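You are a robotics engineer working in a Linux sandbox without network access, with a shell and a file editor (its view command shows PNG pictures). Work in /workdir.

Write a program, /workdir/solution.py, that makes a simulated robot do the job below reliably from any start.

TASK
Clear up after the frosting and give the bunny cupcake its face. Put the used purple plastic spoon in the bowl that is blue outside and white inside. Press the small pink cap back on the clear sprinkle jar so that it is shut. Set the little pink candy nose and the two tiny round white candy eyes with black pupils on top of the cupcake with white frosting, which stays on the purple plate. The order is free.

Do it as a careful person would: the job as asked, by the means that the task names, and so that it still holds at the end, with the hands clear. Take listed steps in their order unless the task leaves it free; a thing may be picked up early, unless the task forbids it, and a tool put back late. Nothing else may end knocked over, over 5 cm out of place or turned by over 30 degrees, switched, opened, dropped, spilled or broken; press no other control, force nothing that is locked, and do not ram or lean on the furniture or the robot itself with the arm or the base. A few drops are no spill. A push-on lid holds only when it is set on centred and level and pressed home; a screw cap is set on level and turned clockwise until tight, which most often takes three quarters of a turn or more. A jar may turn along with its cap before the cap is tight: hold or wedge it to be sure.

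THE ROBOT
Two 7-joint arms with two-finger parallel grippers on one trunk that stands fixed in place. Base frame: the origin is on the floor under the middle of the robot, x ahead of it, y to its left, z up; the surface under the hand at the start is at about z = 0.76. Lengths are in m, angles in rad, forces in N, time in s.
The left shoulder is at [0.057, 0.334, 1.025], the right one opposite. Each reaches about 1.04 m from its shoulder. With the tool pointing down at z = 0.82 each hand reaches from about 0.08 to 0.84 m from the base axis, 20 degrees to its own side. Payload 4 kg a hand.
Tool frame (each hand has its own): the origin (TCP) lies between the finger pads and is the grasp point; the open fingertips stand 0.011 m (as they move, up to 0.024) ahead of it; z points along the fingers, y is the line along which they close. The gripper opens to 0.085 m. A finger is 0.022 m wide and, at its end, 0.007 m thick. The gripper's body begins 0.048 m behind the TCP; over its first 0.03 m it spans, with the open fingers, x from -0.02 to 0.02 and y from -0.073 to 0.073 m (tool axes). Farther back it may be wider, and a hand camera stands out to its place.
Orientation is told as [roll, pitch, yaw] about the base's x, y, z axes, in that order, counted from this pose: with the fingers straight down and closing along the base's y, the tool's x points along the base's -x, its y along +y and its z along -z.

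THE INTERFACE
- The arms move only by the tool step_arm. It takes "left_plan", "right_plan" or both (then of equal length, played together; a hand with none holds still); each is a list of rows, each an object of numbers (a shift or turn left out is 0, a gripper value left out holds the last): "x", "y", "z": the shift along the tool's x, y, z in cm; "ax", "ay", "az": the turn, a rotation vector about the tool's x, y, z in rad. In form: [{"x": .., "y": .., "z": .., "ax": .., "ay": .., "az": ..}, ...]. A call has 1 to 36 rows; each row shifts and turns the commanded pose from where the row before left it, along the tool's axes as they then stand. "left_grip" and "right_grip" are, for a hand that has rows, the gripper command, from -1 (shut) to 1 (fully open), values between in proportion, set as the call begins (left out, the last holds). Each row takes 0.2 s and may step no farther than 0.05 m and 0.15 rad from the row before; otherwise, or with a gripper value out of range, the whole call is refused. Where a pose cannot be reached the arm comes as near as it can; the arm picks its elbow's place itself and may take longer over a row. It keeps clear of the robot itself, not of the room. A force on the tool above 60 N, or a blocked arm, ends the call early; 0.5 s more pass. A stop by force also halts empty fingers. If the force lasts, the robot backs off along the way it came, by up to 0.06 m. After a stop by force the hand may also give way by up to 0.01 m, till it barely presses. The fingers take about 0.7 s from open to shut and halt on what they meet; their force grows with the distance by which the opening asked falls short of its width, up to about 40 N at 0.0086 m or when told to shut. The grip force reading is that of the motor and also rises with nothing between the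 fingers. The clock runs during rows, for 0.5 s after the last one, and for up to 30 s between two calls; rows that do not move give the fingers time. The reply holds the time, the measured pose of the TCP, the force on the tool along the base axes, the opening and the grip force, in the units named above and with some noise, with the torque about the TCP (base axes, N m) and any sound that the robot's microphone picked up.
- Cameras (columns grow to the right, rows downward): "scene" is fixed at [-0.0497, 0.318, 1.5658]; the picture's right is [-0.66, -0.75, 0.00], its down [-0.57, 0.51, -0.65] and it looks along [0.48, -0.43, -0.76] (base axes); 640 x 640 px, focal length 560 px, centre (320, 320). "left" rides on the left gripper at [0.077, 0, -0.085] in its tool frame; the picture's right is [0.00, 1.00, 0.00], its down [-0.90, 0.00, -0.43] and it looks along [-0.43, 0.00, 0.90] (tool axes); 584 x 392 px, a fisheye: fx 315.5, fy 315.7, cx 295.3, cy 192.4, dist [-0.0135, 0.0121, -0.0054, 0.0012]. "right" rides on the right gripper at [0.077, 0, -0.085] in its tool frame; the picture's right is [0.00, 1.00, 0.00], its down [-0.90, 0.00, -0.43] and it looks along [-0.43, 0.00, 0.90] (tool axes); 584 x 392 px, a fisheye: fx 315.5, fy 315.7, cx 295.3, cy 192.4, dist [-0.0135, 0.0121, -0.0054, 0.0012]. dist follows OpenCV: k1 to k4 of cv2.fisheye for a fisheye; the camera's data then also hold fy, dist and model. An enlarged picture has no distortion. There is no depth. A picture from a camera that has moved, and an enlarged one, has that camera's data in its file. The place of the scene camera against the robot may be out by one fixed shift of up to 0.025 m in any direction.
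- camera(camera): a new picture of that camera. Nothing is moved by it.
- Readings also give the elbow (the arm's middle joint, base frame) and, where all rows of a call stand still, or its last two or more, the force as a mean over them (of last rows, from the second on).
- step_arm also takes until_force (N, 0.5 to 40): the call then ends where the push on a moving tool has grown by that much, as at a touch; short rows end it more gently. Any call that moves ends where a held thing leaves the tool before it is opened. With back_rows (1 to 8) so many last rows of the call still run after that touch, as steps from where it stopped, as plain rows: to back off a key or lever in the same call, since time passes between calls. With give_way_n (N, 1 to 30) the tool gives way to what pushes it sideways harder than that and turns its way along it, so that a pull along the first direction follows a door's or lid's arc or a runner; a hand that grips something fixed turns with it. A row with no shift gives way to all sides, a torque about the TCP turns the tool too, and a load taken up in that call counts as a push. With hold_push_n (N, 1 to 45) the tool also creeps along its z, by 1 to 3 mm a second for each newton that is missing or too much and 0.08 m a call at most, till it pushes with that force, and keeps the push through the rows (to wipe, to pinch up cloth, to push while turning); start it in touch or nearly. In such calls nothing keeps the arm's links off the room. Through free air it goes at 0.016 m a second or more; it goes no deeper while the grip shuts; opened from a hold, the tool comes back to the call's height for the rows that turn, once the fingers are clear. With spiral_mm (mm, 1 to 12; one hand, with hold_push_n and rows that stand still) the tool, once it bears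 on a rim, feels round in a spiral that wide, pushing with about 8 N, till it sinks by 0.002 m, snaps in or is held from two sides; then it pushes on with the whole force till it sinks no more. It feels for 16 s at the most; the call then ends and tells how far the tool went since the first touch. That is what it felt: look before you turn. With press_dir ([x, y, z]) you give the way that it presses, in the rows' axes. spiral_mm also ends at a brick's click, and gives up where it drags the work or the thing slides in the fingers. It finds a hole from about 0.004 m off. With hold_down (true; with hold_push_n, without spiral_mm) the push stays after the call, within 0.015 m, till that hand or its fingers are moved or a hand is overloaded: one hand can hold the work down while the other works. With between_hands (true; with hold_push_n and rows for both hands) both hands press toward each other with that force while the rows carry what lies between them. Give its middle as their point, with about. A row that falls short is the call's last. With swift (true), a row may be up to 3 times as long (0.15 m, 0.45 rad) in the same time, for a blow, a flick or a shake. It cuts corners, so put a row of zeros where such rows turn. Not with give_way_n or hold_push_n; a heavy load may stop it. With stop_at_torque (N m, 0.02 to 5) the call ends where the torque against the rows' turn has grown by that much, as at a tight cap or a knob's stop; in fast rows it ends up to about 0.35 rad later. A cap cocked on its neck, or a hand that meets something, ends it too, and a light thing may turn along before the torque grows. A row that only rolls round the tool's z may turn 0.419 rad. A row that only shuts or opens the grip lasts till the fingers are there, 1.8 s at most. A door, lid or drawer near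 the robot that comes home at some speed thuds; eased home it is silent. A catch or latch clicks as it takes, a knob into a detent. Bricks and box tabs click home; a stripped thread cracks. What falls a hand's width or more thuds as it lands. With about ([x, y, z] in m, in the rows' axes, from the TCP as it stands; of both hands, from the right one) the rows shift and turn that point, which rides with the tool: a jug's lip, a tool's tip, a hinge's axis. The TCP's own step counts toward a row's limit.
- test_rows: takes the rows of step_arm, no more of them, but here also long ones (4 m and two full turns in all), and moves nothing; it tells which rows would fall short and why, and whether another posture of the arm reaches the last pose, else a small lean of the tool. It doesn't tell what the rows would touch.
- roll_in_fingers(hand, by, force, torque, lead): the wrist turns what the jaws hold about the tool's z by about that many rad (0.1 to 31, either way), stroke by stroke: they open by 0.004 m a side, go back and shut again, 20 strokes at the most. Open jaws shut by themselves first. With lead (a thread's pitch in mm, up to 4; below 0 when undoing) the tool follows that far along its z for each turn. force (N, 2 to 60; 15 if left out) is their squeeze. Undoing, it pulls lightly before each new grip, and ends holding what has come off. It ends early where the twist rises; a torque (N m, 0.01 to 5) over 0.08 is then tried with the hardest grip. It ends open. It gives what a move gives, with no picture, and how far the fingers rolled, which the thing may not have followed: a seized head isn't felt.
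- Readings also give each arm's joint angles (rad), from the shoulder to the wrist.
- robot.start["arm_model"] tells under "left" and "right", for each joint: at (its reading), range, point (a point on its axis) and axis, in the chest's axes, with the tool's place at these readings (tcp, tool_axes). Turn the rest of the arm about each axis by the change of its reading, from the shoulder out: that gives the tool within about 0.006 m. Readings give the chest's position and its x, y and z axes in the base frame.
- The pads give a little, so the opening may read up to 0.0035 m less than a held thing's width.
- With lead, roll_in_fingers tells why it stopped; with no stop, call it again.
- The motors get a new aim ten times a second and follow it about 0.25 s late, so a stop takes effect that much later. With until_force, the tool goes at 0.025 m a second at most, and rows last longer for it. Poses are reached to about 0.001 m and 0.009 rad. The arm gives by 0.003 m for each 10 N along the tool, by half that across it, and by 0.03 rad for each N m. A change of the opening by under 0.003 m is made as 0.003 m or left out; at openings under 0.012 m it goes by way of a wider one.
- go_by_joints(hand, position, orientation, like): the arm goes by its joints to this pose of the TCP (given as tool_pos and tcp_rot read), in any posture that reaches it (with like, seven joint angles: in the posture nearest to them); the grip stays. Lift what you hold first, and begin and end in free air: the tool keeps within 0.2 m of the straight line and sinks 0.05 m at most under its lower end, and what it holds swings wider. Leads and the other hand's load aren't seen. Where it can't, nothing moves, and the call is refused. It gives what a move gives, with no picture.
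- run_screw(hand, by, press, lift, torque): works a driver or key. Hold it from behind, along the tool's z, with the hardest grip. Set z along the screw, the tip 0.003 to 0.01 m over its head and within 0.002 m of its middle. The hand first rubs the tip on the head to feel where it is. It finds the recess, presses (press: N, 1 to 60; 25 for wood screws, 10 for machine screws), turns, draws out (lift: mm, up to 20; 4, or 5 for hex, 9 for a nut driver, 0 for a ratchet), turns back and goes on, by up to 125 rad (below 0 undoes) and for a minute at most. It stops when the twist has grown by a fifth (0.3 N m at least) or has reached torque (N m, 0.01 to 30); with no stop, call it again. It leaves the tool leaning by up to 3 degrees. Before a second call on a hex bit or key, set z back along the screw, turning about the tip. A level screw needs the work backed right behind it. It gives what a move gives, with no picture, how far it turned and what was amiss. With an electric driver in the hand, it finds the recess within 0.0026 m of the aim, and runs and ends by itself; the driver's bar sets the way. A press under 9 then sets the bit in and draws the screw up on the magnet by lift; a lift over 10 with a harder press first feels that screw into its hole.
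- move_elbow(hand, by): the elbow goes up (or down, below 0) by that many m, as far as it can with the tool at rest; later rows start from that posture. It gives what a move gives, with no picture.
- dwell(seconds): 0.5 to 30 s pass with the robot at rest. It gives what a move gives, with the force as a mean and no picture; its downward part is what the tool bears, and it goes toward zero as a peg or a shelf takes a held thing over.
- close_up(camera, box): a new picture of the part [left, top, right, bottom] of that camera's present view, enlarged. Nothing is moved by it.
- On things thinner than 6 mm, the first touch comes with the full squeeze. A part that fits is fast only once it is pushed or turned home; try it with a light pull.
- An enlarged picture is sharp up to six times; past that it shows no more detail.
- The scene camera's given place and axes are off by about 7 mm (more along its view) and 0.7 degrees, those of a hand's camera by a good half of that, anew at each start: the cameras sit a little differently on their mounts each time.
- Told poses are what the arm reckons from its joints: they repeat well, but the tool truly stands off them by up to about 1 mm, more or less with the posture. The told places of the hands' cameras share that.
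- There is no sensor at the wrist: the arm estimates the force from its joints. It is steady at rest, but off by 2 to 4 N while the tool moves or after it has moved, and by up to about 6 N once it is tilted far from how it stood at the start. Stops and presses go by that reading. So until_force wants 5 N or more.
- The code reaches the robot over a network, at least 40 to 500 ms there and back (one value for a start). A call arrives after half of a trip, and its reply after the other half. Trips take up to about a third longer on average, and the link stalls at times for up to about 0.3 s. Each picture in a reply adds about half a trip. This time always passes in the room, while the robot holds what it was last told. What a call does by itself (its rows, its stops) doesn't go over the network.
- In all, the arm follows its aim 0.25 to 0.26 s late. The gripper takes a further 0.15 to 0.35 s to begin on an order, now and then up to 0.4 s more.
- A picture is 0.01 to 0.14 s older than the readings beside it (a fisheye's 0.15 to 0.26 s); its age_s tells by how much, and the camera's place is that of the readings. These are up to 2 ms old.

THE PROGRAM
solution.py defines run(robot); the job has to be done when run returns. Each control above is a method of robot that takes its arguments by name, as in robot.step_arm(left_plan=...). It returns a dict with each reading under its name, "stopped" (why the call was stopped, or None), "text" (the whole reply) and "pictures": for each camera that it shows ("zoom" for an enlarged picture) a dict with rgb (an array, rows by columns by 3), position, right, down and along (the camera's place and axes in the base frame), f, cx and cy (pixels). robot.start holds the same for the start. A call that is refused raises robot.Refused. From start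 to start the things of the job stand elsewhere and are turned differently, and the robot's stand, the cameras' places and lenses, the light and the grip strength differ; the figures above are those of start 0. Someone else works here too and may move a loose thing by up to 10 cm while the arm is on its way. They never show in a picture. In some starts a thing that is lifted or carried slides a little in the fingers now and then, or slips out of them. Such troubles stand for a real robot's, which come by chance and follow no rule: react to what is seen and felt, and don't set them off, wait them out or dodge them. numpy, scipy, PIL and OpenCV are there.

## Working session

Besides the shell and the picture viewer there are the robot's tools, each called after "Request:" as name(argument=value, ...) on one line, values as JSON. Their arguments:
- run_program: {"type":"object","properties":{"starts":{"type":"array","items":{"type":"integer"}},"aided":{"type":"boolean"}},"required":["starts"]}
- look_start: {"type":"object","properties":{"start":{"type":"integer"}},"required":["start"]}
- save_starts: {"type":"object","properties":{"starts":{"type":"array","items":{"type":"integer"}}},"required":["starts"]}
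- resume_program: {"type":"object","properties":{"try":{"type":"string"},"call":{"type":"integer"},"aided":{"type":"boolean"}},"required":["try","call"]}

Start 0 reads:
time_s: 0.0
left_tool_pos: [0.4712, 0.2702, 1.0807]
left_tcp_rot: [0.0, -0.002, 0.0]
left_force: [0.0, 0.0, 0.0]
left_ft_torque: [0.0, 0.0, 0.0]
left_width: 0.0853
left_grasp_force: 0.1
left_joint angles: [-0.632, 0.527, -1.293, 1.429, 0.504, 1.555, 2.512]
left_elbow: [0.22, 0.4601, 1.3919]
right_tool_pos: [0.4472, -0.1068, 1.1127]
right_tcp_rot: [0.0, 0.0, 0.002]
right_force: [0.0, 0.0, 0.0]
right_ft_torque: [0.0, 0.0, 0.0]
right_width: 0.0853
right_grasp_force: 0.1
right_joint angles: [0.225, 0.356, -0.456, 1.244, 0.154, 1.574, 2.487]
right_elbow: [0.2021, -0.3041, 1.4201]
chest position: [0.0001, -0.0001, 1.0246]
chest axes: [[1.0, 0.0004, 0.0], [-0.0004, 1.0, 0.0], [0.0, 0.0, 1.0]]
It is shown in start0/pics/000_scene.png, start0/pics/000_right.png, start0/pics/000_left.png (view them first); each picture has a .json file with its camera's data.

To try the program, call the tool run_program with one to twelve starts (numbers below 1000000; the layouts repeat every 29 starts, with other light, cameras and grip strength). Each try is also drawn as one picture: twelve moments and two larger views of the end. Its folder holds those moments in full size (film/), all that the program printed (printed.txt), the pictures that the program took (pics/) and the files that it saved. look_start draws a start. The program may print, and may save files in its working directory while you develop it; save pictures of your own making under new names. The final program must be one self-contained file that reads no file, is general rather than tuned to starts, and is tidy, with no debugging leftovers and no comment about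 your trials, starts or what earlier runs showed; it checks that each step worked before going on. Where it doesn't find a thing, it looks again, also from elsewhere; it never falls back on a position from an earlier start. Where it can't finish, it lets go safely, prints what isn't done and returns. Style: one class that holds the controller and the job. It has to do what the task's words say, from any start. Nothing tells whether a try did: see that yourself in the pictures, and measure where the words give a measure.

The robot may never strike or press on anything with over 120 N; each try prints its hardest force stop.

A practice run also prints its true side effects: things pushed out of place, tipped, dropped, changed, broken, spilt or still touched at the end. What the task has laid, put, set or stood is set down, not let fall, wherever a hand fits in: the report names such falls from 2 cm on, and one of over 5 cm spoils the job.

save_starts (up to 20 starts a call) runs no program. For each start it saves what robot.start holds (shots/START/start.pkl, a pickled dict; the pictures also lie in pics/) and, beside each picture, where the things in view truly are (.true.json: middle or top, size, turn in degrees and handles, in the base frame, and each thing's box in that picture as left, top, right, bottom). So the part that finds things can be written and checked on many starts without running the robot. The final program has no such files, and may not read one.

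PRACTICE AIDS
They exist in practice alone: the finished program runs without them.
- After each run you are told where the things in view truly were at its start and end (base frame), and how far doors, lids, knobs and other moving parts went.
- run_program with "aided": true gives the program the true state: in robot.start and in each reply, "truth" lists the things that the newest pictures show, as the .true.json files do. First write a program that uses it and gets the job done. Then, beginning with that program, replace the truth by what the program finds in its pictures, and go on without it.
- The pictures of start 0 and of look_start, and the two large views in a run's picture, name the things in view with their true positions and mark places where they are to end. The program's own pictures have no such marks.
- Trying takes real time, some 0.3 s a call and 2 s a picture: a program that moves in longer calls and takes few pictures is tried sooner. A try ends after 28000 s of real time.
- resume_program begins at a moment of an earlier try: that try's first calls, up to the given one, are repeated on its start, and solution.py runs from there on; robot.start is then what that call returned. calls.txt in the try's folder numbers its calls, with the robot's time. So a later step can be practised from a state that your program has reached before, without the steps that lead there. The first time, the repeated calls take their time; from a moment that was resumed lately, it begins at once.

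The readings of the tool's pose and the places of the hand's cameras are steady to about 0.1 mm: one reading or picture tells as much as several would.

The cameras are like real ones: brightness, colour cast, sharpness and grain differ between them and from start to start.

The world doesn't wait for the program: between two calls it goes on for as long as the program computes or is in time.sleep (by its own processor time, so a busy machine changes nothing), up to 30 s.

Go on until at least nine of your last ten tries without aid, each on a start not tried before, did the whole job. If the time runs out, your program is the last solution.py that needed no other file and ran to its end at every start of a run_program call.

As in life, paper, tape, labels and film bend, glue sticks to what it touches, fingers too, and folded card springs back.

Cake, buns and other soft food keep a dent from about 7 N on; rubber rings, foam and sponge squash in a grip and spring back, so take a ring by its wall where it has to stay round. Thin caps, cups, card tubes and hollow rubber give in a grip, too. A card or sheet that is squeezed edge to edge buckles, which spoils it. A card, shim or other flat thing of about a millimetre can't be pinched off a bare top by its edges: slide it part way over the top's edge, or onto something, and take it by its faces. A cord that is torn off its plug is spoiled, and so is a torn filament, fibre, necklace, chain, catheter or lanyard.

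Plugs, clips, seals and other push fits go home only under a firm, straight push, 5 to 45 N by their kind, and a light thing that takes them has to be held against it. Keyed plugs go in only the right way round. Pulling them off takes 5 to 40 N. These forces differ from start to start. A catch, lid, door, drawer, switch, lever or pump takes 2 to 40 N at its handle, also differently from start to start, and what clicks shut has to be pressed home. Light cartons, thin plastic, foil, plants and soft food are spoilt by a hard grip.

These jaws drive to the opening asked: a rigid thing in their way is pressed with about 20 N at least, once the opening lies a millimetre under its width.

```bash
cd /workdir; ls -laR . | head -50; cat start0/pics/*.json; nproc; free -g; python3 -c "import cv2, scipy, numpy; print(cv2.__version__, scipy.__version__, numpy.__version__)"; python3 --version; pip list 2>/dev/null
```

```text
.:
total 16
drwxr-xr-x  4 agent agent 4096 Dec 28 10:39 .
drwxr-xr-x 22 root  root  4096 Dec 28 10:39 ..
drwxr-xr-x  2 agent agent 4096 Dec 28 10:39 pics
drwxr-xr-x  3 agent agent 4096 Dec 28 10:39 start0

./pics:
total 8
drwxr-xr-x 2 agent agent 4096 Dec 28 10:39 .
drwxr-xr-x 4 agent agent 4096 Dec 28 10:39 ..

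./start0:
total 12
drwxr-xr-x 3 agent agent 4096 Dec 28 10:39 .
drwxr-xr-x 4 agent agent 4096 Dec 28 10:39 ..
drwxr-xr-x 2 agent agent 4096 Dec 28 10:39 pics

./start0/pics:
total 1408
drwxr-xr-x 2 agent agent   4096 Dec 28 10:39 .
drwxr-xr-x 3 agent agent   4096 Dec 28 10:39 ..
-rw-r--r-- 1 agent agent    272 Jan  1  1970 000_left.json
-rw-r--r-- 1 agent agent 377360 Jan  1  1970 000_left.png
-rw-r--r-- 1 agent agent    273 Jan  1  1970 000_right.json
-rw-r--r-- 1 agent agent 374271 Jan  1  1970 000_right.png
-rw-r--r-- 1 agent agent    199 Jan  1  1970 000_scene.json
-rw-r--r-- 1 agent agent 661310 Jan  1  1970 000_scene.png
{"position": [0.3938, 0.2689, 1.166], "right": [-0.001, 1.0, -0.0013], "down": [0.9016, 0.0015, 0.4325], "along": [0.4325, -0.0007, -0.9016], "f": 315.5, "cx": 295.3, "cy": 192.4, "fy": 315.7, "dist": [-0.0135, 0.0121, -0.0054, 0.0012], "model": "fisheye", "age_s": 0.248}{"position": [0.3709, -0.108, 1.1982], "right": [-0.0017, 1.0, -0.0004], "down": [0.9021, 0.0018, 0.4316], "along": [0.4316, 0.0003, -0.9021], "f": 315.5, "cx": 295.3, "cy": 192.4, "fy": 315.7, "dist": [-0.0135, 0.0121, -0.0054, 0.0012], "model": "fisheye", "age_s": 0.187}{"position": [-0.0497, 0.318, 1.5658], "right": [-0.6616, -0.7499, 0.0], "down": [-0.5726, 0.5052, -0.6456], "along": [0.4841, -0.4272, -0.7636], "f": 560.0, "cx": 320.0, "cy": 320.0, "age_s": 0.095}2
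               total        used        free      shared  buff/cache   available
Mem:               3           0           3           0           0           3
Swap:              0           0           0
4.12.0 1.16.1 2.3.5
Python 3.13.15
```

View /workdir/start0/pics/000_scene.png

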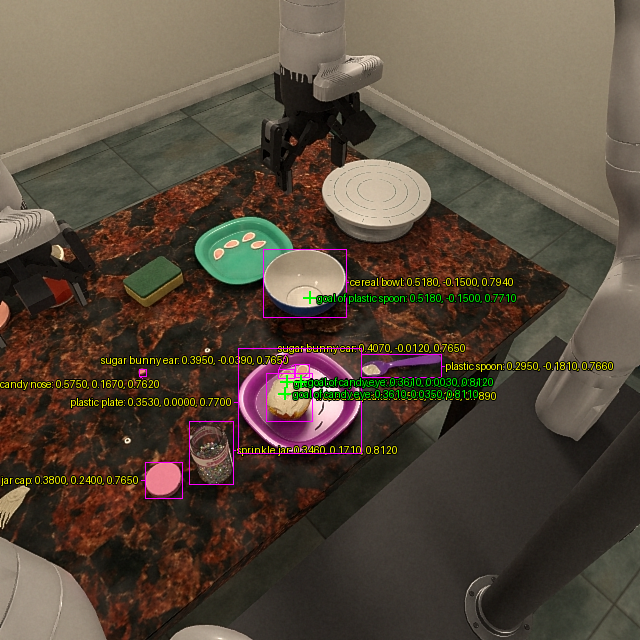

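View /workdir/start0/pics/000_right.png

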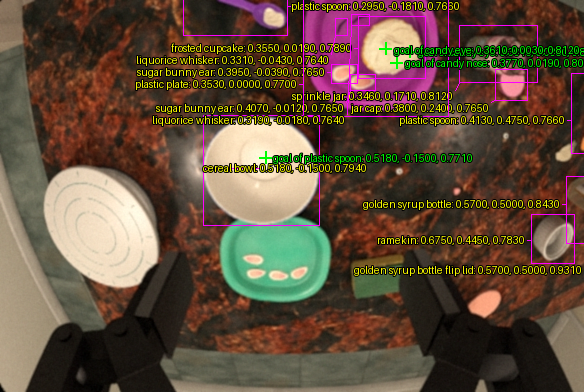

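View /workdir/start0/pics/000_left.png

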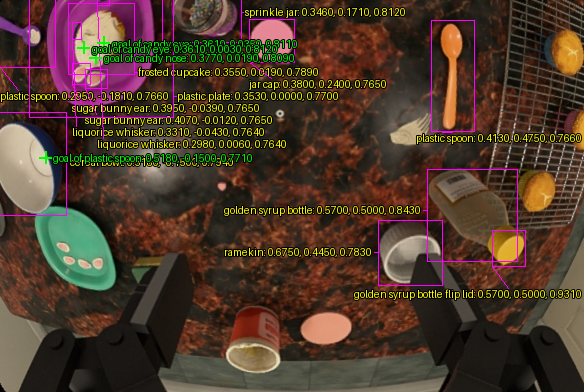

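Request:
save_starts(starts=[0,1,2,3,4,5,6,7,8,9,10,11,12,13,14])

```text
shots/0: start.pkl, pics/000_scene.true.json, pics/000_right.true.json, pics/000_left.true.json
shots/1: start.pkl, pics/000_scene.true.json, pics/000_right.true.json, pics/000_left.true.json
shots/2: start.pkl, pics/000_scene.true.json, pics/000_right.true.json, pics/000_left.true.json
shots/3: start.pkl, pics/000_scene.true.json, pics/000_right.true.json, pics/000_left.true.json
shots/4: start.pkl, pics/000_scene.true.json, pics/000_right.true.json, pics/000_left.true.json
shots/5: start.pkl, pics/000_scene.true.json, pics/000_right.true.json, pics/000_left.true.json
shots/6: start.pkl, pics/000_scene.true.json, pics/000_right.true.json, pics/000_left.true.json
shots/7: start.pkl, pics/000_scene.true.json, pics/000_right.true.json, pics/000_left.true.json
shots/8: start.pkl, pics/000_scene.true.json, pics/000_right.true.json, pics/000_left.true.json
shots/9: start.pkl, pics/000_scene.true.json, pics/000_right.true.json, pics/000_left.true.json
shots/10: start.pkl, pics/000_scene.true.json, pics/000_right.true.json, pics/000_left.true.json
shots/11: start.pkl, pics/000_scene.true.json, pics/000_right.true.json, pics/000_left.true.json
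shots/12: start.pkl, pics/000_scene.true.json, pics/000_right.true.json, pics/000_left.true.json
shots/13: start.pkl, pics/000_scene.true.json, pics/000_right.true.json, pics/000_left.true.json
shots/14: start.pkl, pics/000_scene.true.json, pics/000_right.true.json, pics/000_left.true.json
```

```bash
cd /workdir; ls -R shots/0; python3 -c "
import json,pickle
for c in ['scene','left','right']:
    d=json.load(open(f'shots/0/pics/000_{c}.true.json'))
    print(c)
    for t in (d if isinstance(d,list) else d.items()): print('  ',t)
s=pickle.load(open('shots/0/start.pkl','rb'))
for k,v in s.items():
    if k=='pictures':
        for c,p in v.items(): print(c,{a:(b if a!='rgb' else b.shape) for a,b in p.items()})
    else: print(k,':',v)
"
```

```text
shots/0:
pics
start.pkl

shots/0/pics:
000_left.json
000_left.png
000_left.true.json
000_right.json
000_right.png
000_right.true.json
000_scene.json
000_scene.png
000_scene.true.json
scene
   ('time_s', 0.0)
   ('things', [{'name': 'plastic spoon', 'centre': [0.295, -0.181, 0.766], 'size': [0.145, 0.032, 0.012], 'yaw': 63.0, 'tilt': 0, 'foot_top_z': [0.76, 0.772], 'box': [361, 354, 441, 377]}, {'name': 'cereal bowl', 'centre': [0.518, -0.15, 0.794], 'size': [0.15, 0.148, 0.068], 'yaw': 90.0, 'tilt': 0, 'foot_top_z': [0.76, 0.828], 'box': [263, 249, 346, 317]}, {'name': 'sprinkle jar', 'centre': [0.346, 0.171, 0.812], 'size': [0.052, 0.052, 0.104], 'yaw': -173.0, 'tilt': 0, 'foot_top_z': [0.76, 0.864], 'box': [189, 421, 233, 484]}, {'name': 'candy nose', 'centre': [0.575, 0.167, 0.762], 'size': [0.012, 0.012, 0.005], 'yaw': 112.0, 'tilt': 0, 'foot_top_z': [0.76, 0.765], 'box': [139, 369, 146, 376]}, {'name': 'frosted cupcake', 'centre': [0.355, 0.019, 0.789], 'corners': [[0.325, 0.042, 0.796], [0.341, -0.014, 0.796], [0.388,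 -0.006, 0.792], [0.368, 0.055, 0.795]], 'top_z': 0.811, 'box': [266, 373, 312, 421]}, {'name': 'golden syrup bottle flip lid', 'centre': [0.57, 0.5, 0.931], 'handles': [[0.59, 0.507, 0.928]], 'moves': 'turns', 'axis': [0.34, -0.94, 0.0], 'pivot': [0.552, 0.494, 0.927], 'now': -0.0, 'shut_open': [0.0, 150.0]}, {'name': 'jar cap', 'centre': [0.38, 0.24, 0.765], 'size': [0.054, 0.054, 0.01], 'yaw': 90.0, 'tilt': 0, 'foot_top_z': [0.76, 0.77], 'box': [145, 462, 182, 498]}, {'name': 'golden syrup bottle', 'centre': [0.57, 0.5, 0.843], 'size': [0.072, 0.046, 0.166], 'yaw': 110.0, 'tilt': 0, 'foot_top_z': [0.76, 0.926]}, {'name': 'sugar bunny ear', 'centre': [0.395, -0.039, 0.765], 'size': [0.035, 0.022, 0.004], 'yaw': 114.0, 'tilt': 0, 'foot_top_z': [0.763, 0.767], 'box': [295, 364, 309, 377]}, {'name': 'sugar bunny ear', 'centre': [0.407, -0.012, 0.765], 'size': [0.035, 0.022, 0.004], 'yaw': 98.0, 'tilt': 0, 'foot_top_z': [0.763, 0.767], 'box': [278, 369, 294, 378]}, {'name': 'liquorice whisker', 'centre': [0.331, -0.043, 0.764], 'size': [0.025, 0.005, 0.003], 'yaw': 150.0, 'tilt': 0, 'foot_top_z': [0.763, 0.766]}, {'name': 'plastic plate', 'centre': [0.353, 0.0, 0.77], 'size': [0.184, 0.184, 0.019], 'yaw': 93.0, 'tilt': 0, 'foot_top_z': [0.76, 0.779], 'box': [238, 348, 361, 453]}, {'name': 'plastic spoon', 'centre': [0.413, 0.475, 0.766], 'size': [0.145, 0.032, 0.012], 'yaw': -174.0, 'tilt': 0, 'foot_top_z': [0.76, 0.772]}, {'name': 'liquorice whisker', 'centre': [0.319, -0.018, 0.764], 'size': [0.025, 0.005, 0.003], 'yaw': 120.0, 'tilt': 0, 'foot_top_z': [0.763, 0.766]}, {'name': 'liquorice whisker', 'centre': [0.298, 0.006, 0.764], 'size': [0.019, 0.007, 0.003], 'yaw': 90.0, 'tilt': 0, 'foot_top_z': [0.763, 0.766]}, {'name': 'ramekin', 'centre': [0.675, 0.445, 0.783], 'size':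 [0.09, 0.088, 0.046], 'yaw': 90.0, 'tilt': 0, 'foot_top_z': [0.76, 0.806]}])
left
   ('time_s', 0.0)
   ('things', [{'name': 'plastic spoon', 'centre': [0.295, -0.181, 0.766], 'size': [0.145, 0.032, 0.012], 'yaw': 63.0, 'tilt': 0, 'foot_top_z': [0.76, 0.772], 'box': [-19, -11, 55, 67]}, {'name': 'cereal bowl', 'centre': [0.518, -0.15, 0.794], 'size': [0.15, 0.148, 0.068], 'yaw': 90.0, 'tilt': 0, 'foot_top_z': [0.76, 0.828], 'box': [-8, 112, 66, 215]}, {'name': 'sprinkle jar', 'centre': [0.346, 0.171, 0.812], 'size': [0.052, 0.052, 0.104], 'yaw': -173.0, 'tilt': 0, 'foot_top_z': [0.76, 0.864], 'box': [162, -22, 241, 42]}, {'name': 'candy nose', 'centre': [0.575, 0.167, 0.762], 'size': [0.012, 0.012, 0.005], 'yaw': 112.0, 'tilt': 0, 'foot_top_z': [0.76, 0.765]}, {'name': 'frosted cupcake', 'centre': [0.355, 0.019, 0.789], 'corners': [[0.325, 0.042, 0.796], [0.341, -0.014, 0.796], [0.388, -0.006, 0.792], [0.368, 0.055, 0.795]], 'top_z': 0.811, 'box': [68, 3, 134, 74]}, {'name': 'golden syrup bottle flip lid', 'centre': [0.57, 0.5, 0.931], 'handles': [[0.59, 0.507, 0.928]], 'moves': 'turns', 'axis': [0.34, -0.94, 0.0], 'pivot': [0.552, 0.494, 0.927], 'now': -0.0, 'shut_open': [0.0, 150.0], 'box': [492, 230, 525, 266]}, {'name': 'jar cap', 'centre': [0.38, 0.24, 0.765], 'size': [0.054, 0.054, 0.01], 'yaw': 90.0, 'tilt': 0, 'foot_top_z': [0.76, 0.77], 'box': [249, 19, 294, 62]}, {'name': 'golden syrup bottle', 'centre': [0.57, 0.5, 0.843], 'size': [0.072, 0.046, 0.166], 'yaw': 110.0, 'tilt': 0, 'foot_top_z': [0.76, 0.926], 'box': [427, 169, 517, 261]}, {'name': 'sugar bunny ear', 'centre': [0.395, -0.039, 0.765], 'size': [0.035, 0.022, 0.004], 'yaw': 114.0, 'tilt': 0, 'foot_top_z': [0.763, 0.767], 'box': [72, 63, 90, 84]}, {'name': 'sugar bunny ear', 'centre': [0.407, -0.012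, 0.765], 'size': [0.035, 0.022, 0.004], 'yaw': 98.0, 'tilt': 0, 'foot_top_z': [0.763, 0.767], 'box': [85, 69, 107, 88]}, {'name': 'liquorice whisker', 'centre': [0.331, -0.043, 0.764], 'size': [0.025, 0.005, 0.003], 'yaw': 150.0, 'tilt': 0, 'foot_top_z': [0.763, 0.766], 'box': [72, 22, 81, 39]}, {'name': 'plastic plate', 'centre': [0.353, 0.0, 0.77], 'size': [0.184, 0.184, 0.019], 'yaw': 93.0, 'tilt': 0, 'foot_top_z': [0.76, 0.779], 'box': [29, -45, 173, 117]}, {'name': 'plastic spoon', 'centre': [0.413, 0.475, 0.766], 'size': [0.145, 0.032, 0.012], 'yaw': -174.0, 'tilt': 0, 'foot_top_z': [0.76, 0.772], 'box': [431, 20, 474, 131]}, {'name': 'liquorice whisker', 'centre': [0.319, -0.018, 0.764], 'size': [0.025, 0.005, 0.003], 'yaw': 120.0, 'tilt': 0, 'foot_top_z': [0.763, 0.766]}, {'name': 'liquorice whisker', 'centre': [0.298, 0.006, 0.764], 'size': [0.019, 0.007, 0.003], 'yaw': 90.0, 'tilt': 0, 'foot_top_z': [0.763, 0.766], 'box': [97, -3, 109, 5]}, {'name': 'ramekin', 'centre': [0.675, 0.445, 0.783], 'size': [0.09, 0.088, 0.046], 'yaw': 90.0, 'tilt': 0, 'foot_top_z': [0.76, 0.806], 'box': [378, 220, 442, 285]}])
right
   ('time_s', 0.0)
   ('things', [{'name': 'plastic spoon', 'centre': [0.295, -0.181, 0.766], 'size': [0.145, 0.032, 0.012], 'yaw': 63.0, 'tilt': 0, 'foot_top_z': [0.76, 0.772], 'box': [183, -26, 287, 35]}, {'name': 'cereal bowl', 'centre': [0.518, -0.15, 0.794], 'size': [0.15, 0.148, 0.068], 'yaw': 90.0, 'tilt': 0, 'foot_top_z': [0.76, 0.828], 'box': [203, 115, 319, 225]}, {'name': 'sprinkle jar', 'centre': [0.346, 0.171, 0.812], 'size': [0.052, 0.052, 0.104], 'yaw': -173.0, 'tilt': 0, 'foot_top_z': [0.76, 0.864], 'box': [459, 25, 537, 82]}, {'name': 'candy nose', 'centre': [0.575, 0.167, 0.762], 'size': [0.012, 0.012, 0.005], 'yaw': 112.0, 'tilt': 0, 'foot_top_z':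 [0.76, 0.765]}, {'name': 'frosted cupcake', 'centre': [0.355, 0.019, 0.789], 'corners': [[0.325, 0.042, 0.796], [0.341, -0.014, 0.796], [0.388, -0.006, 0.792], [0.368, 0.055, 0.795]], 'top_z': 0.811, 'box': [358, 16, 425, 78]}, {'name': 'golden syrup bottle flip lid', 'centre': [0.57, 0.5, 0.931], 'handles': [[0.59, 0.507, 0.928]], 'moves': 'turns', 'axis': [0.34, -0.94, 0.0], 'pivot': [0.552, 0.494, 0.927], 'now': -0.0, 'shut_open': [0.0, 150.0], 'box': [622, 216, 637, 239]}, {'name': 'jar cap', 'centre': [0.38, 0.24, 0.765], 'size': [0.054, 0.054, 0.01], 'yaw': 90.0, 'tilt': 0, 'foot_top_z': [0.76, 0.77], 'box': [495, 69, 527, 100]}, {'name': 'golden syrup bottle', 'centre': [0.57, 0.5, 0.843], 'size': [0.072, 0.046, 0.166], 'yaw': 110.0, 'tilt': 0, 'foot_top_z': [0.76, 0.926], 'box': [566, 176, 633, 243]}, {'name': 'sugar bunny ear', 'centre': [0.395, -0.039, 0.765], 'size': [0.035, 0.022, 0.004], 'yaw': 114.0, 'tilt': 0, 'foot_top_z': [0.763, 0.767], 'box': [331, 64, 357, 83]}, {'name': 'sugar bunny ear', 'centre': [0.407, -0.012, 0.765], 'size': [0.035, 0.022, 0.004], 'yaw': 98.0, 'tilt': 0, 'foot_top_z': [0.763, 0.767], 'box': [350, 74, 375, 90]}, {'name': 'liquorice whisker', 'centre': [0.331, -0.043, 0.764], 'size': [0.025, 0.005, 0.003], 'yaw': 150.0, 'tilt': 0, 'foot_top_z': [0.763, 0.766], 'box': [335, 18, 347, 35]}, {'name': 'plastic plate', 'centre': [0.353, 0.0, 0.77], 'size': [0.184, 0.184, 0.019], 'yaw': 93.0, 'tilt': 0, 'foot_top_z': [0.76, 0.779], 'box': [303, -26, 448, 116]}, {'name': 'plastic spoon', 'centre': [0.413, 0.475, 0.766], 'size': [0.145, 0.032, 0.012], 'yaw': -174.0, 'tilt': 0, 'foot_top_z': [0.76, 0.772], 'box': [571, 73, 605, 153]}, {'name': 'liquorice whisker', 'centre': [0.319, -0.018, 0.764], 'size': [0.025, 0.005, 0.003], 'yaw': 120.0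, 'tilt': 0, 'foot_top_z': [0.763, 0.766], 'box': [351, 14, 369, 25]}, {'name': 'liquorice whisker', 'centre': [0.298, 0.006, 0.764], 'size': [0.019, 0.007, 0.003], 'yaw': 90.0, 'tilt': 0, 'foot_top_z': [0.763, 0.766]}, {'name': 'ramekin', 'centre': [0.675, 0.445, 0.783], 'size': [0.09, 0.088, 0.046], 'yaw': 90.0, 'tilt': 0, 'foot_top_z': [0.76, 0.806], 'box': [531, 214, 574, 263]}])
stopped : None
text : time_s: 0.0
left_tool_pos: [0.4712, 0.2702, 1.0807]
left_tcp_rot: [0.0, -0.002, 0.0]
left_force: [0.0, 0.0, 0.0]
left_ft_torque: [0.0, 0.0, 0.0]
left_width: 0.0853
left_grasp_force: 0.1
left_joint angles: [-0.632, 0.527, -1.293, 1.429, 0.504, 1.555, 2.512]
left_elbow: [0.22, 0.4601, 1.3919]
right_tool_pos: [0.4472, -0.1068, 1.1127]
right_tcp_rot: [0.0, 0.0, 0.002]
right_force: [0.0, 0.0, 0.0]
right_ft_torque: [0.0, 0.0, 0.0]
right_width: 0.0853
right_grasp_force: 0.1
right_joint angles: [0.225, 0.356, -0.456, 1.244, 0.154, 1.574, 2.487]
right_elbow: [0.2021, -0.3041, 1.4201]
chest position: [0.0001, -0.0001, 1.0246]
chest axes: [[1.0, 0.0004, 0.0], [-0.0004, 1.0, 0.0], [0.0, 0.0, 1.0]]
time_s : 0.0
left_tool_pos : [0.4712, 0.2702, 1.0807]
left_tcp_rot : [0.0, -0.002, 0.0]
left_force : [0.0, 0.0, 0.0]
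left_ft_torque : [0.0, 0.0, 0.0]
left_width : 0.0853
left_grasp_force : 0.1
left_joint angles : [-0.632, 0.527, -1.293, 1.429, 0.504, 1.555, 2.512]
left_elbow : [0.22, 0.4601, 1.3919]
right_tool_pos : [0.4472, -0.1068, 1.1127]
right_tcp_rot : [0.0, 0.0, 0.002]
right_force : [0.0, 0.0, 0.0]
right_ft_torque : [0.0, 0.0, 0.0]
right_width : 0.0853
right_grasp_force : 0.1
right_joint angles : [0.225, 0.356, -0.456, 1.244, 0.154, 1.574, 2.487]
right_elbow : [0.2021, -0.3041, 1.4201]
chest position : [0.0001, -0.0001, 1.0246]
chest axes : [[1.0, 0.0004, 0.0], [-0.0004, 1.0, 0.0], [0.0, 0.0, 1.0]]
scene {'position': array([-0.0497,  0.318 ,  1.5658]), 'right': array([-0.6616, -0.7499,  0.    ]), 'down': array([-0.5726,  0.5052, -0.6456]), 'along': array([ 0.4841, -0.4272, -0.7636]), 'f': 560.0, 'cx': 320.0, 'cy': 320.0, 'age_s': 0.095, 'rgb': (640, 640, 3)}
right {'position': array([ 0.3709, -0.108 ,  1.1982]), 'right': array([-1.7e-03,  1.0e+00, -4.0e-04]), 'down': array([0.9021, 0.0018, 0.4316]), 'along': array([ 4.316e-01,  3.000e-04, -9.021e-01]), 'f': 315.5, 'cx': 295.3, 'cy': 192.4, 'fy': 315.7, 'dist': array([-0.0135,  0.0121, -0.0054,  0.0012]), 'model': 'fisheye', 'age_s': 0.187, 'rgb': (392, 584, 3)}
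left {'position': array([0.3938, 0.2689, 1.166 ]), 'right': array([-0.001 ,  1.    , -0.0013]), 'down': array([0.9016, 0.0015, 0.4325]), 'along': array([ 4.325e-01, -7.000e-04, -9.016e-01]), 'f': 315.5, 'cx': 295.3, 'cy': 192.4, 'fy': 315.7, 'dist': array([-0.0135,  0.0121, -0.0054,  0.0012]), 'model': 'fisheye', 'age_s': 0.248, 'rgb': (392, 584, 3)}
arm_model : {'left': {'at': [-0.63216, 0.52657, -1.29416, 1.43012, 0.5051, 1.55474, 2.51188], 'range': [[-3.05433, 3.05433], [-2.19911, 2.19911], [-3.05433, 3.05433], [0.03491, 2.53073], [-3.05433, 3.05433], [-2.04204, 2.04204], [-3.05433, 3.05433]], 'point': [[0.06, 0.33, -0.1284], [0.0568, 0.3343, 0.0], [0.1383, 0.402, 0.1819], [0.2204, 0.4599, 0.3669], [0.3856, 0.3327, 0.3669], [0.4712, 0.2702, 0.3653], [0.4713, 0.27, 0.1979]], 'axis': [[0.0, 0.0, -1.0], [-0.591, 0.8067, 0.0], [0.4054, 0.297, 0.8646], [0.5095, 0.7119, -0.4834], [0.8084, -0.5885, -0.0146], [0.5886, 0.8085, 0.0005], [0.0015, -0.0004, -1.0]], 'slides': [False, False, False, False, False, False, False], 'tcp': [0.4715, 0.27, 0.0558], 'tool_axes': [[-1.0, -0.0004, -0.0015], [-0.0004, 1.0, -0.0004], [0.0015, -0.0004, -1.0]]}, 'right': {'at': [0.22445, 0.3557, -0.45623, 1.24477, 0.15394, 1.57446, 2.48779], 'range': [[-3.05433, 3.05433], [-2.19911, 2.19911], [-3.05433, 3.05433], [0.03491, 2.53073], [-3.05433, 3.05433], [-2.04204, 2.04204], [-3.05433, 3.05433]], 'point': [[0.06, -0.33, -0.1284], [0.0612, -0.3352, 0.0], [0.1341, -0.3251, 0.1972], [0.2017, -0.3038, 0.3954], [0.3631, -0.1719, 0.3972], [0.447, -0.1072, 0.3976], [0.447, -0.1071, 0.2302]], 'axis': [[0.0, 0.0, 1.0], [-0.2225, 0.9749, 0.0], [-0.3396, -0.0775, -0.9374], [-0.6024, 0.7833, 0.1534], [-0.7931, -0.6091, -0.004], [-0.6091, 0.7931, 0.0], [-0.0003, -0.0003, 1.0]], 'slides': [False, False, False, False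, False, False, False], 'tcp': [0.447, -0.107, 0.0881], 'tool_axes': [[-1.0, -0.0011, -0.0003], [-0.0011, 1.0, 0.0003], [0.0003, 0.0003, -1.0]]}}
```

Request:
save_starts(starts=[15,16,17,18])

```text
shots/15: start.pkl, pics/000_scene.true.json, pics/000_right.true.json, pics/000_left.true.json
shots/16: start.pkl, pics/000_scene.true.json, pics/000_right.true.json, pics/000_left.true.json
shots/17: start.pkl, pics/000_scene.true.json, pics/000_right.true.json, pics/000_left.true.json
shots/18: start.pkl, pics/000_scene.true.json, pics/000_right.true.json, pics/000_left.true.json
```

```bash
cd /workdir; mkdir -p dev tmp; cat > dev/montage.py <<'EOF'
import sys, cv2, numpy as np
def montage(files, out, cols=3, scale=1.0):
    ims=[cv2.imread(f) if isinstance(f,str) else f for f in files]
    h=max(i.shape[0] for i in ims); w=max(i.shape[1] for i in ims)
    rows=(len(ims)+cols-1)//cols
    M=np.zeros((rows*h,cols*w,3),np.uint8)
    for k,i in enumerate(ims):
        r,c=divmod(k,cols); M[r*h:r*h+i.shape[0],c*w:c*w+i.shape[1]]=i
    if scale!=1: M=cv2.resize(M,None,fx=scale,fy=scale,interpolation=cv2.INTER_AREA if scale<1 else cv2.INTER_CUBIC)
    cv2.imwrite(out,M)
if __name__=='__main__':
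    montage(sys.argv[4:],sys.argv[1],int(sys.argv[2]),float(sys.argv[3]))
EOF
python3 dev/montage.py tmp/m1.png 3 1 shots/{0,1,2,3,4,5}/pics/000_scene.png
python3 dev/montage.py tmp/m2.png 3 1 shots/{6,7,8,9,10,11}/pics/000_scene.png
python3 dev/montage.py tmp/m3.png 3 1 shots/{12,13,14,15,16,17}/pics/000_scene.png
python3 - <<'EOF'
import json,pickle
for s in range(19):
    st=pickle.load(open(f'/workdir/shots/{s}/start.pkl','rb'))
    d=json.load(open(f'/workdir/shots/{s}/pics/000_scene.true.json'))
    print(s, st['left_tool_pos'], st['right_tool_pos'], st['chest position'], st['pictures']['scene']['position'], st['pictures']['scene']['f'], st['pictures']['left']['f'])
    print('    ', '; '.join(f"{t['name']} {t['centre']} {t.get('yaw','')}" for t in d['things'] if any(k in t['name'] for k in ['spoon','bowl','jar','candy','cupcake','plate'])))
EOF
```

```text
0 [0.4712, 0.2702, 1.0807] [0.4472, -0.1068, 1.1127] [0.0001, -0.0001, 1.0246] [-0.0497  0.318   1.5658] 560.0 315.5
     plastic spoon [0.295, -0.181, 0.766] 63.0; cereal bowl [0.518, -0.15, 0.794] 90.0; sprinkle jar [0.346, 0.171, 0.812] -173.0; candy nose [0.575, 0.167, 0.762] 112.0; frosted cupcake [0.355, 0.019, 0.789] ; jar cap [0.38, 0.24, 0.765] 90.0; plastic plate [0.353, 0.0, 0.77] 93.0; plastic spoon [0.413, 0.475, 0.766] -174.0
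1 [0.431, 0.1594, 1.1364] [0.416, -0.1956, 1.1361] [0.0001, 0.0001, 1.0248] [1.1098 0.0983 1.4343] 701.4 315.5
     plastic spoon [0.522, -0.38, 0.766] 8.0; cereal bowl [0.562, -0.25, 0.794] 90.0; sprinkle jar [0.408, 0.055, 0.812] -70.0; candy nose [0.593, 0.152, 0.762] 168.0; frosted cupcake [0.399, -0.081, 0.789] ; candy eye [0.712, 0.178, 0.762] 156.0; candy eye [0.642, 0.044, 0.762] 102.0; jar cap [0.43, 0.14, 0.765] 90.0; plastic plate [0.397, -0.1, 0.77] 93.0; plastic spoon [0.457, 0.375, 0.766] -174.0
2 [0.4475, 0.1066, 1.0601] [0.4084, -0.2123, 1.1012] [-0.0001, -0.0001, 1.0247] [ 0.2667 -0.6651  1.5765] 656.8 315.5
     plastic spoon [0.396, -0.376, 0.766] -75.0; cereal bowl [0.56, -0.25, 0.794] 90.0; sprinkle jar [0.394, 0.26, 0.812] -150.0; candy nose [0.374, -0.217, 0.762] 90.0; frosted cupcake [0.397, -0.081, 0.789] ; jar cap [0.43, 0.14, 0.765] 90.0; plastic plate [0.395, -0.1, 0.77] 93.0; plastic spoon [0.455, 0.375, 0.766] -174.0
3 [0.4471, 0.1096, 1.1209] [0.3854, -0.2518, 1.1379] [0.0002, 0.0001, 1.0249] [ 1.1523 -0.4956  1.3657] 674.7 315.5
     plastic spoon [0.466, -0.508, 0.766] -103.0; cereal bowl [0.565, -0.293, 0.794] 90.0; sprinkle jar [0.356, 0.061, 0.812] 21.0; candy nose [0.724, -0.061, 0.762] -2.0; frosted cupcake [0.402, -0.124, 0.789] ; candy eye [0.526, -0.157, 0.762] 99.0; jar cap [0.48, 0.14, 0.765] 90.0; plastic plate [0.4, -0.143, 0.77] 93.0; plastic spoon [0.46, 0.332, 0.766] -174.0
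4 [0.4166, 0.1951, 1.1036] [0.4394, -0.1364, 1.1281] [0.0001, -0.0001, 1.0247] [0.8853 0.1044 1.6126] 702.1 315.5
     plastic spoon [0.353, -0.277, 0.766] -125.0; cereal bowl [0.544, -0.2, 0.794] 90.0; sprinkle jar [0.648, 0.265, 0.812] -85.0; candy nose [0.614, 0.208, 0.762] 2.0; frosted cupcake [0.381, -0.031, 0.789] ; candy eye [0.576, 0.244, 0.762] -142.0; candy eye [0.657, 0.119, 0.762] -160.0; jar cap [0.38, 0.19, 0.765] 90.0; plastic plate [0.379, -0.05, 0.77] 93.0; plastic spoon [0.439, 0.425, 0.766] -174.0
5 [0.4633, 0.2847, 1.0732] [0.4515, -0.0869, 1.123] [0.0001, 0.0001, 1.0247] [ 0.8432 -0.8792  1.6508] 879.2 315.5
     plastic spoon [0.487, -0.32, 0.766] 39.0; cereal bowl [0.489, -0.153, 0.794] -98.0; sprinkle jar [0.469, 0.398, 0.812] 113.0; candy nose [0.58, 0.053, 0.762] 8.0; frosted cupcake [0.352, 0.063, 0.789] ; candy eye [0.373, 0.19, 0.762] 34.0; jar cap [0.43, 0.24, 0.765] 90.0; plastic spoon [0.41, 0.519, 0.766] -174.0; plastic plate [0.35, 0.044, 0.77] 93.0
6 [0.4397, 0.1346, 1.0885] [0.4126, -0.2024, 1.1248] [-0.0003, -0.0001, 1.0247] [ 1.6182 -0.825   1.7271] 879.2 315.5
     plastic spoon [0.381, -0.454, 0.766] -122.0; cereal bowl [0.515, -0.276, 0.794] 90.0; sprinkle jar [0.615, 0.217, 0.812] -84.0; candy nose [0.488, -0.096, 0.762] -45.0; frosted cupcake [0.352, -0.107, 0.789] ; jar cap [0.43, 0.19, 0.765] 90.0; plastic plate [0.35, -0.126, 0.77] 93.0; plastic spoon [0.41, 0.349, 0.766] -174.0
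7 [0.4321, 0.3309, 1.069] [0.4403, -0.1317, 1.1188] [-0.0, -0.0001, 1.0248] [0.9279 0.4146 1.5579] 608.5 315.5
     plastic spoon [0.408, -0.302, 0.766] 23.0; cereal bowl [0.515, -0.124, 0.794] 90.0; sprinkle jar [0.726, 0.337, 0.812] 66.0; candy nose [0.53, 0.106, 0.762] 101.0; frosted cupcake [0.352, 0.045, 0.789] ; jar cap [0.43, 0.24, 0.765] 90.0; plastic spoon [0.41, 0.501, 0.766] -174.0; plastic plate [0.35, 0.026, 0.77] 93.0; plain cupcake in a blue case [0.389, 0.655, 0.801] 
8 [0.415, 0.1978, 1.1095] [0.3629, -0.0989, 1.1466] [0.0, -0.0, 1.0249] [0.7607 0.4119 1.584 ] 703.4 315.5
     plastic spoon [0.43, -0.424, 0.766] 28.0; cereal bowl [0.515, -0.208, 0.794] 90.0; sprinkle jar [0.544, 0.303, 0.812] 164.0; candy nose [0.514, 0.147, 0.762] -91.0; frosted cupcake [0.352, -0.039, 0.789] ; candy eye [0.678, 0.131, 0.762] 98.0; candy eye [0.487, 0.199, 0.762] 87.0; jar cap [0.43, 0.14, 0.765] 90.0; plastic plate [0.35, -0.058, 0.77] 93.0; plastic spoon [0.41, 0.417, 0.766] -174.0
9 [0.4192, 0.1894, 1.1302] [0.4261, -0.1723, 1.0799] [-0.0, 0.0002, 1.0249] [0.7648 0.407  1.6341] 580.0 315.5
     plastic spoon [0.39, -0.275, 0.766] 161.0; cereal bowl [0.631, -0.2, 0.794] 90.0; sprinkle jar [0.523, 0.275, 0.812] 93.0; candy nose [0.65, 0.084, 0.762] 62.0; frosted cupcake [0.468, -0.031, 0.789] ; candy eye [0.738, 0.276, 0.762] 116.0; plastic plate [0.466, -0.05, 0.77] 93.0; jar cap [0.48, 0.19, 0.765] 90.0; plastic spoon [0.526, 0.425, 0.766] -174.0
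10 [0.4113, 0.2059, 1.1164] [0.4932, -0.2287, 1.0448] [0.0, 0.0, 1.0248] [0.6167 0.4553 1.5334] 632.9 315.5
     plastic spoon [0.337, -0.48, 0.766] 9.0; cereal bowl [0.391, -0.308, 0.794] -71.0; sprinkle jar [0.615, 0.179, 0.812] -54.0; candy nose [0.6, 0.094, 0.762] -16.0; frosted cupcake [0.302, -0.042, 0.789] ; candy eye [0.702, 0.131, 0.762] 83.0; candy eye [0.533, 0.096, 0.762] -94.0; plastic plate [0.645, -0.201, 0.77] 86.0; jar cap [0.38, 0.24, 0.765] 90.0
11 [0.4584, 0.0318, 1.1488] [0.4366, -0.3236, 1.059] [-0.0002, -0.0, 1.0248] [0.7487 0.4477 1.8947] 879.2 315.5
     plastic spoon [0.475, -0.588, 0.766] -163.0; cereal bowl [0.515, -0.329, 0.794] 90.0; sprinkle jar [0.544, 0.045, 0.812] -154.0; candy nose [0.63, -0.128, 0.762] 135.0; frosted cupcake [0.352, -0.16, 0.789] ; candy eye [0.673, -0.011, 0.762] 47.0; candy eye [0.538, -0.128, 0.762] 83.0; plastic plate [0.35, -0.179, 0.77] 93.0; plastic plate [0.695, -0.319, 0.77] 86.0
12 [0.4466, 0.1123, 1.0653] [0.4077, -0.2117, 1.1184] [0.0, -0.0, 1.0248] [ 0.4077 -0.8853  1.4073] 691.1 315.5
     plastic spoon [0.437, -0.433, 0.766] -29.0; cereal bowl [0.381, -0.28, 0.794] -179.0; sprinkle jar [0.766, 0.168, 0.812] -121.0; candy nose [0.562, -0.085, 0.762] 59.0; frosted cupcake [0.352, -0.075, 0.789] ; candy eye [0.477, -0.196, 0.762] 143.0; jar cap [0.43, 0.19, 0.765] 90.0; plastic plate [0.35, -0.094, 0.77] 93.0; plastic spoon [0.41, 0.381, 0.766] -174.0
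13 [0.436, 0.1454, 1.0984] [0.4085, -0.2115, 1.0812] [0.0, -0.0, 1.0249] [0.7511 0.367  1.5721] 644.9 315.5
     plastic spoon [0.317, -0.291, 0.766] 163.0; cereal bowl [0.519, -0.25, 0.794] 90.0; sprinkle jar [0.742, 0.074, 0.812] 91.0; candy nose [0.564, -0.085, 0.762] 53.0; frosted cupcake [0.356, -0.081, 0.789] ; candy eye [0.633, 0.169, 0.762] -8.0; candy eye [0.64, 0.194, 0.762] -97.0; jar cap [0.38, 0.14, 0.765] 90.0; plastic plate [0.354, -0.1, 0.77] 93.0
14 [0.4513, 0.3023, 1.0954] [0.3672, -0.0815, 1.1414] [0.0002, -0.0001, 1.0248] [ 0.6758 -0.9974  1.6292] 859.2 315.5
     plastic spoon [0.42, -0.361, 0.766] 66.0; cereal bowl [0.478, -0.146, 0.794] -3.0; sprinkle jar [0.511, 0.387, 0.812] 15.0; candy nose [0.493, 0.025, 0.762] 166.0; frosted cupcake [0.352, 0.065, 0.789] ; jar cap [0.43, 0.24, 0.765] 90.0; plastic plate [0.35, 0.046, 0.77] 93.0; plastic spoon [0.41, 0.521, 0.766] -174.0
15 [0.4198, 0.188, 1.0737] [0.4273, -0.17, 1.081] [0.0, -0.0002, 1.0248] [ 0.0669 -0.8286  1.3813] 718.4 315.5
     plastic spoon [0.393, -0.498, 0.766] 89.0; cereal bowl [0.515, -0.272, 0.794] 90.0; sprinkle jar [0.601, 0.212, 0.812] -38.0; candy nose [0.703, 0.074, 0.762] 135.0; frosted cupcake [0.352, -0.103, 0.789] ; jar cap [0.43, 0.19, 0.765] 90.0; plastic plate [0.35, -0.122, 0.77] 93.0; plastic spoon [0.41, 0.353, 0.766] -174.0; plastic plate [0.695, -0.262, 0.77] 86.0
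16 [0.4845, 0.2462, 1.057] [0.3649, -0.0911, 1.1412] [-0.0, -0.0001, 1.0248] [0.7316 0.3592 1.6359] 613.3 315.5
     plastic spoon [0.336, -0.234, 0.766] -114.0; cereal bowl [0.592, -0.2, 0.794] 90.0; sprinkle jar [0.736, 0.17, 0.812] 46.0; candy nose [0.596, 0.145, 0.762] -97.0; frosted cupcake [0.429, -0.031, 0.789] ; candy eye [0.722, 0.071, 0.762] 130.0; candy eye [0.701, 0.239, 0.762] -119.0; jar cap [0.43, 0.19, 0.765] 90.0; plastic spoon [0.487, 0.425, 0.766] -174.0; plastic plate [0.427, -0.05, 0.77] 93.0
17 [0.4798, 0.2551, 1.0798] [0.446, -0.1105, 1.0888] [-0.0001, 0.0001, 1.0247] [ 0.6309 -0.6835  1.4902] 600.0 315.5
     plastic spoon [0.463, -0.346, 0.766] -103.0; cereal bowl [0.597, -0.2, 0.794] 90.0; sprinkle jar [0.584, 0.215, 0.812] -30.0; candy nose [0.613, 0.141, 0.762] 43.0; frosted cupcake [0.434, -0.031, 0.789] ; jar cap [0.48, 0.19, 0.765] 90.0; plastic plate [0.432, -0.05, 0.77] 93.0; plastic spoon [0.492, 0.425, 0.766] -174.0; plain cupcake in a blue case [0.44, 0.604, 0.801] 
18 [0.4221, 0.1831, 1.0958] [0.3992, -0.2291, 1.1029] [-0.0002, 0.0001, 1.0248] [0.7701 0.2629 1.5374] 642.9 315.5
     plastic spoon [0.419, -0.435, 0.766] -56.0; cereal bowl [0.565, -0.248, 0.794] -172.0; sprinkle jar [0.648, 0.114, 0.812] -117.0; candy nose [0.651, -0.041, 0.762] 64.0; frosted cupcake [0.424, -0.031, 0.789] ; candy eye [0.687, 0.001, 0.762] 132.0; candy eye [0.545, -0.051, 0.762] -156.0; jar cap [0.43, 0.19, 0.765] 90.0; plastic plate [0.422, -0.05, 0.77] 93.0; plastic spoon [0.482, 0.425, 0.766] -174.0
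```

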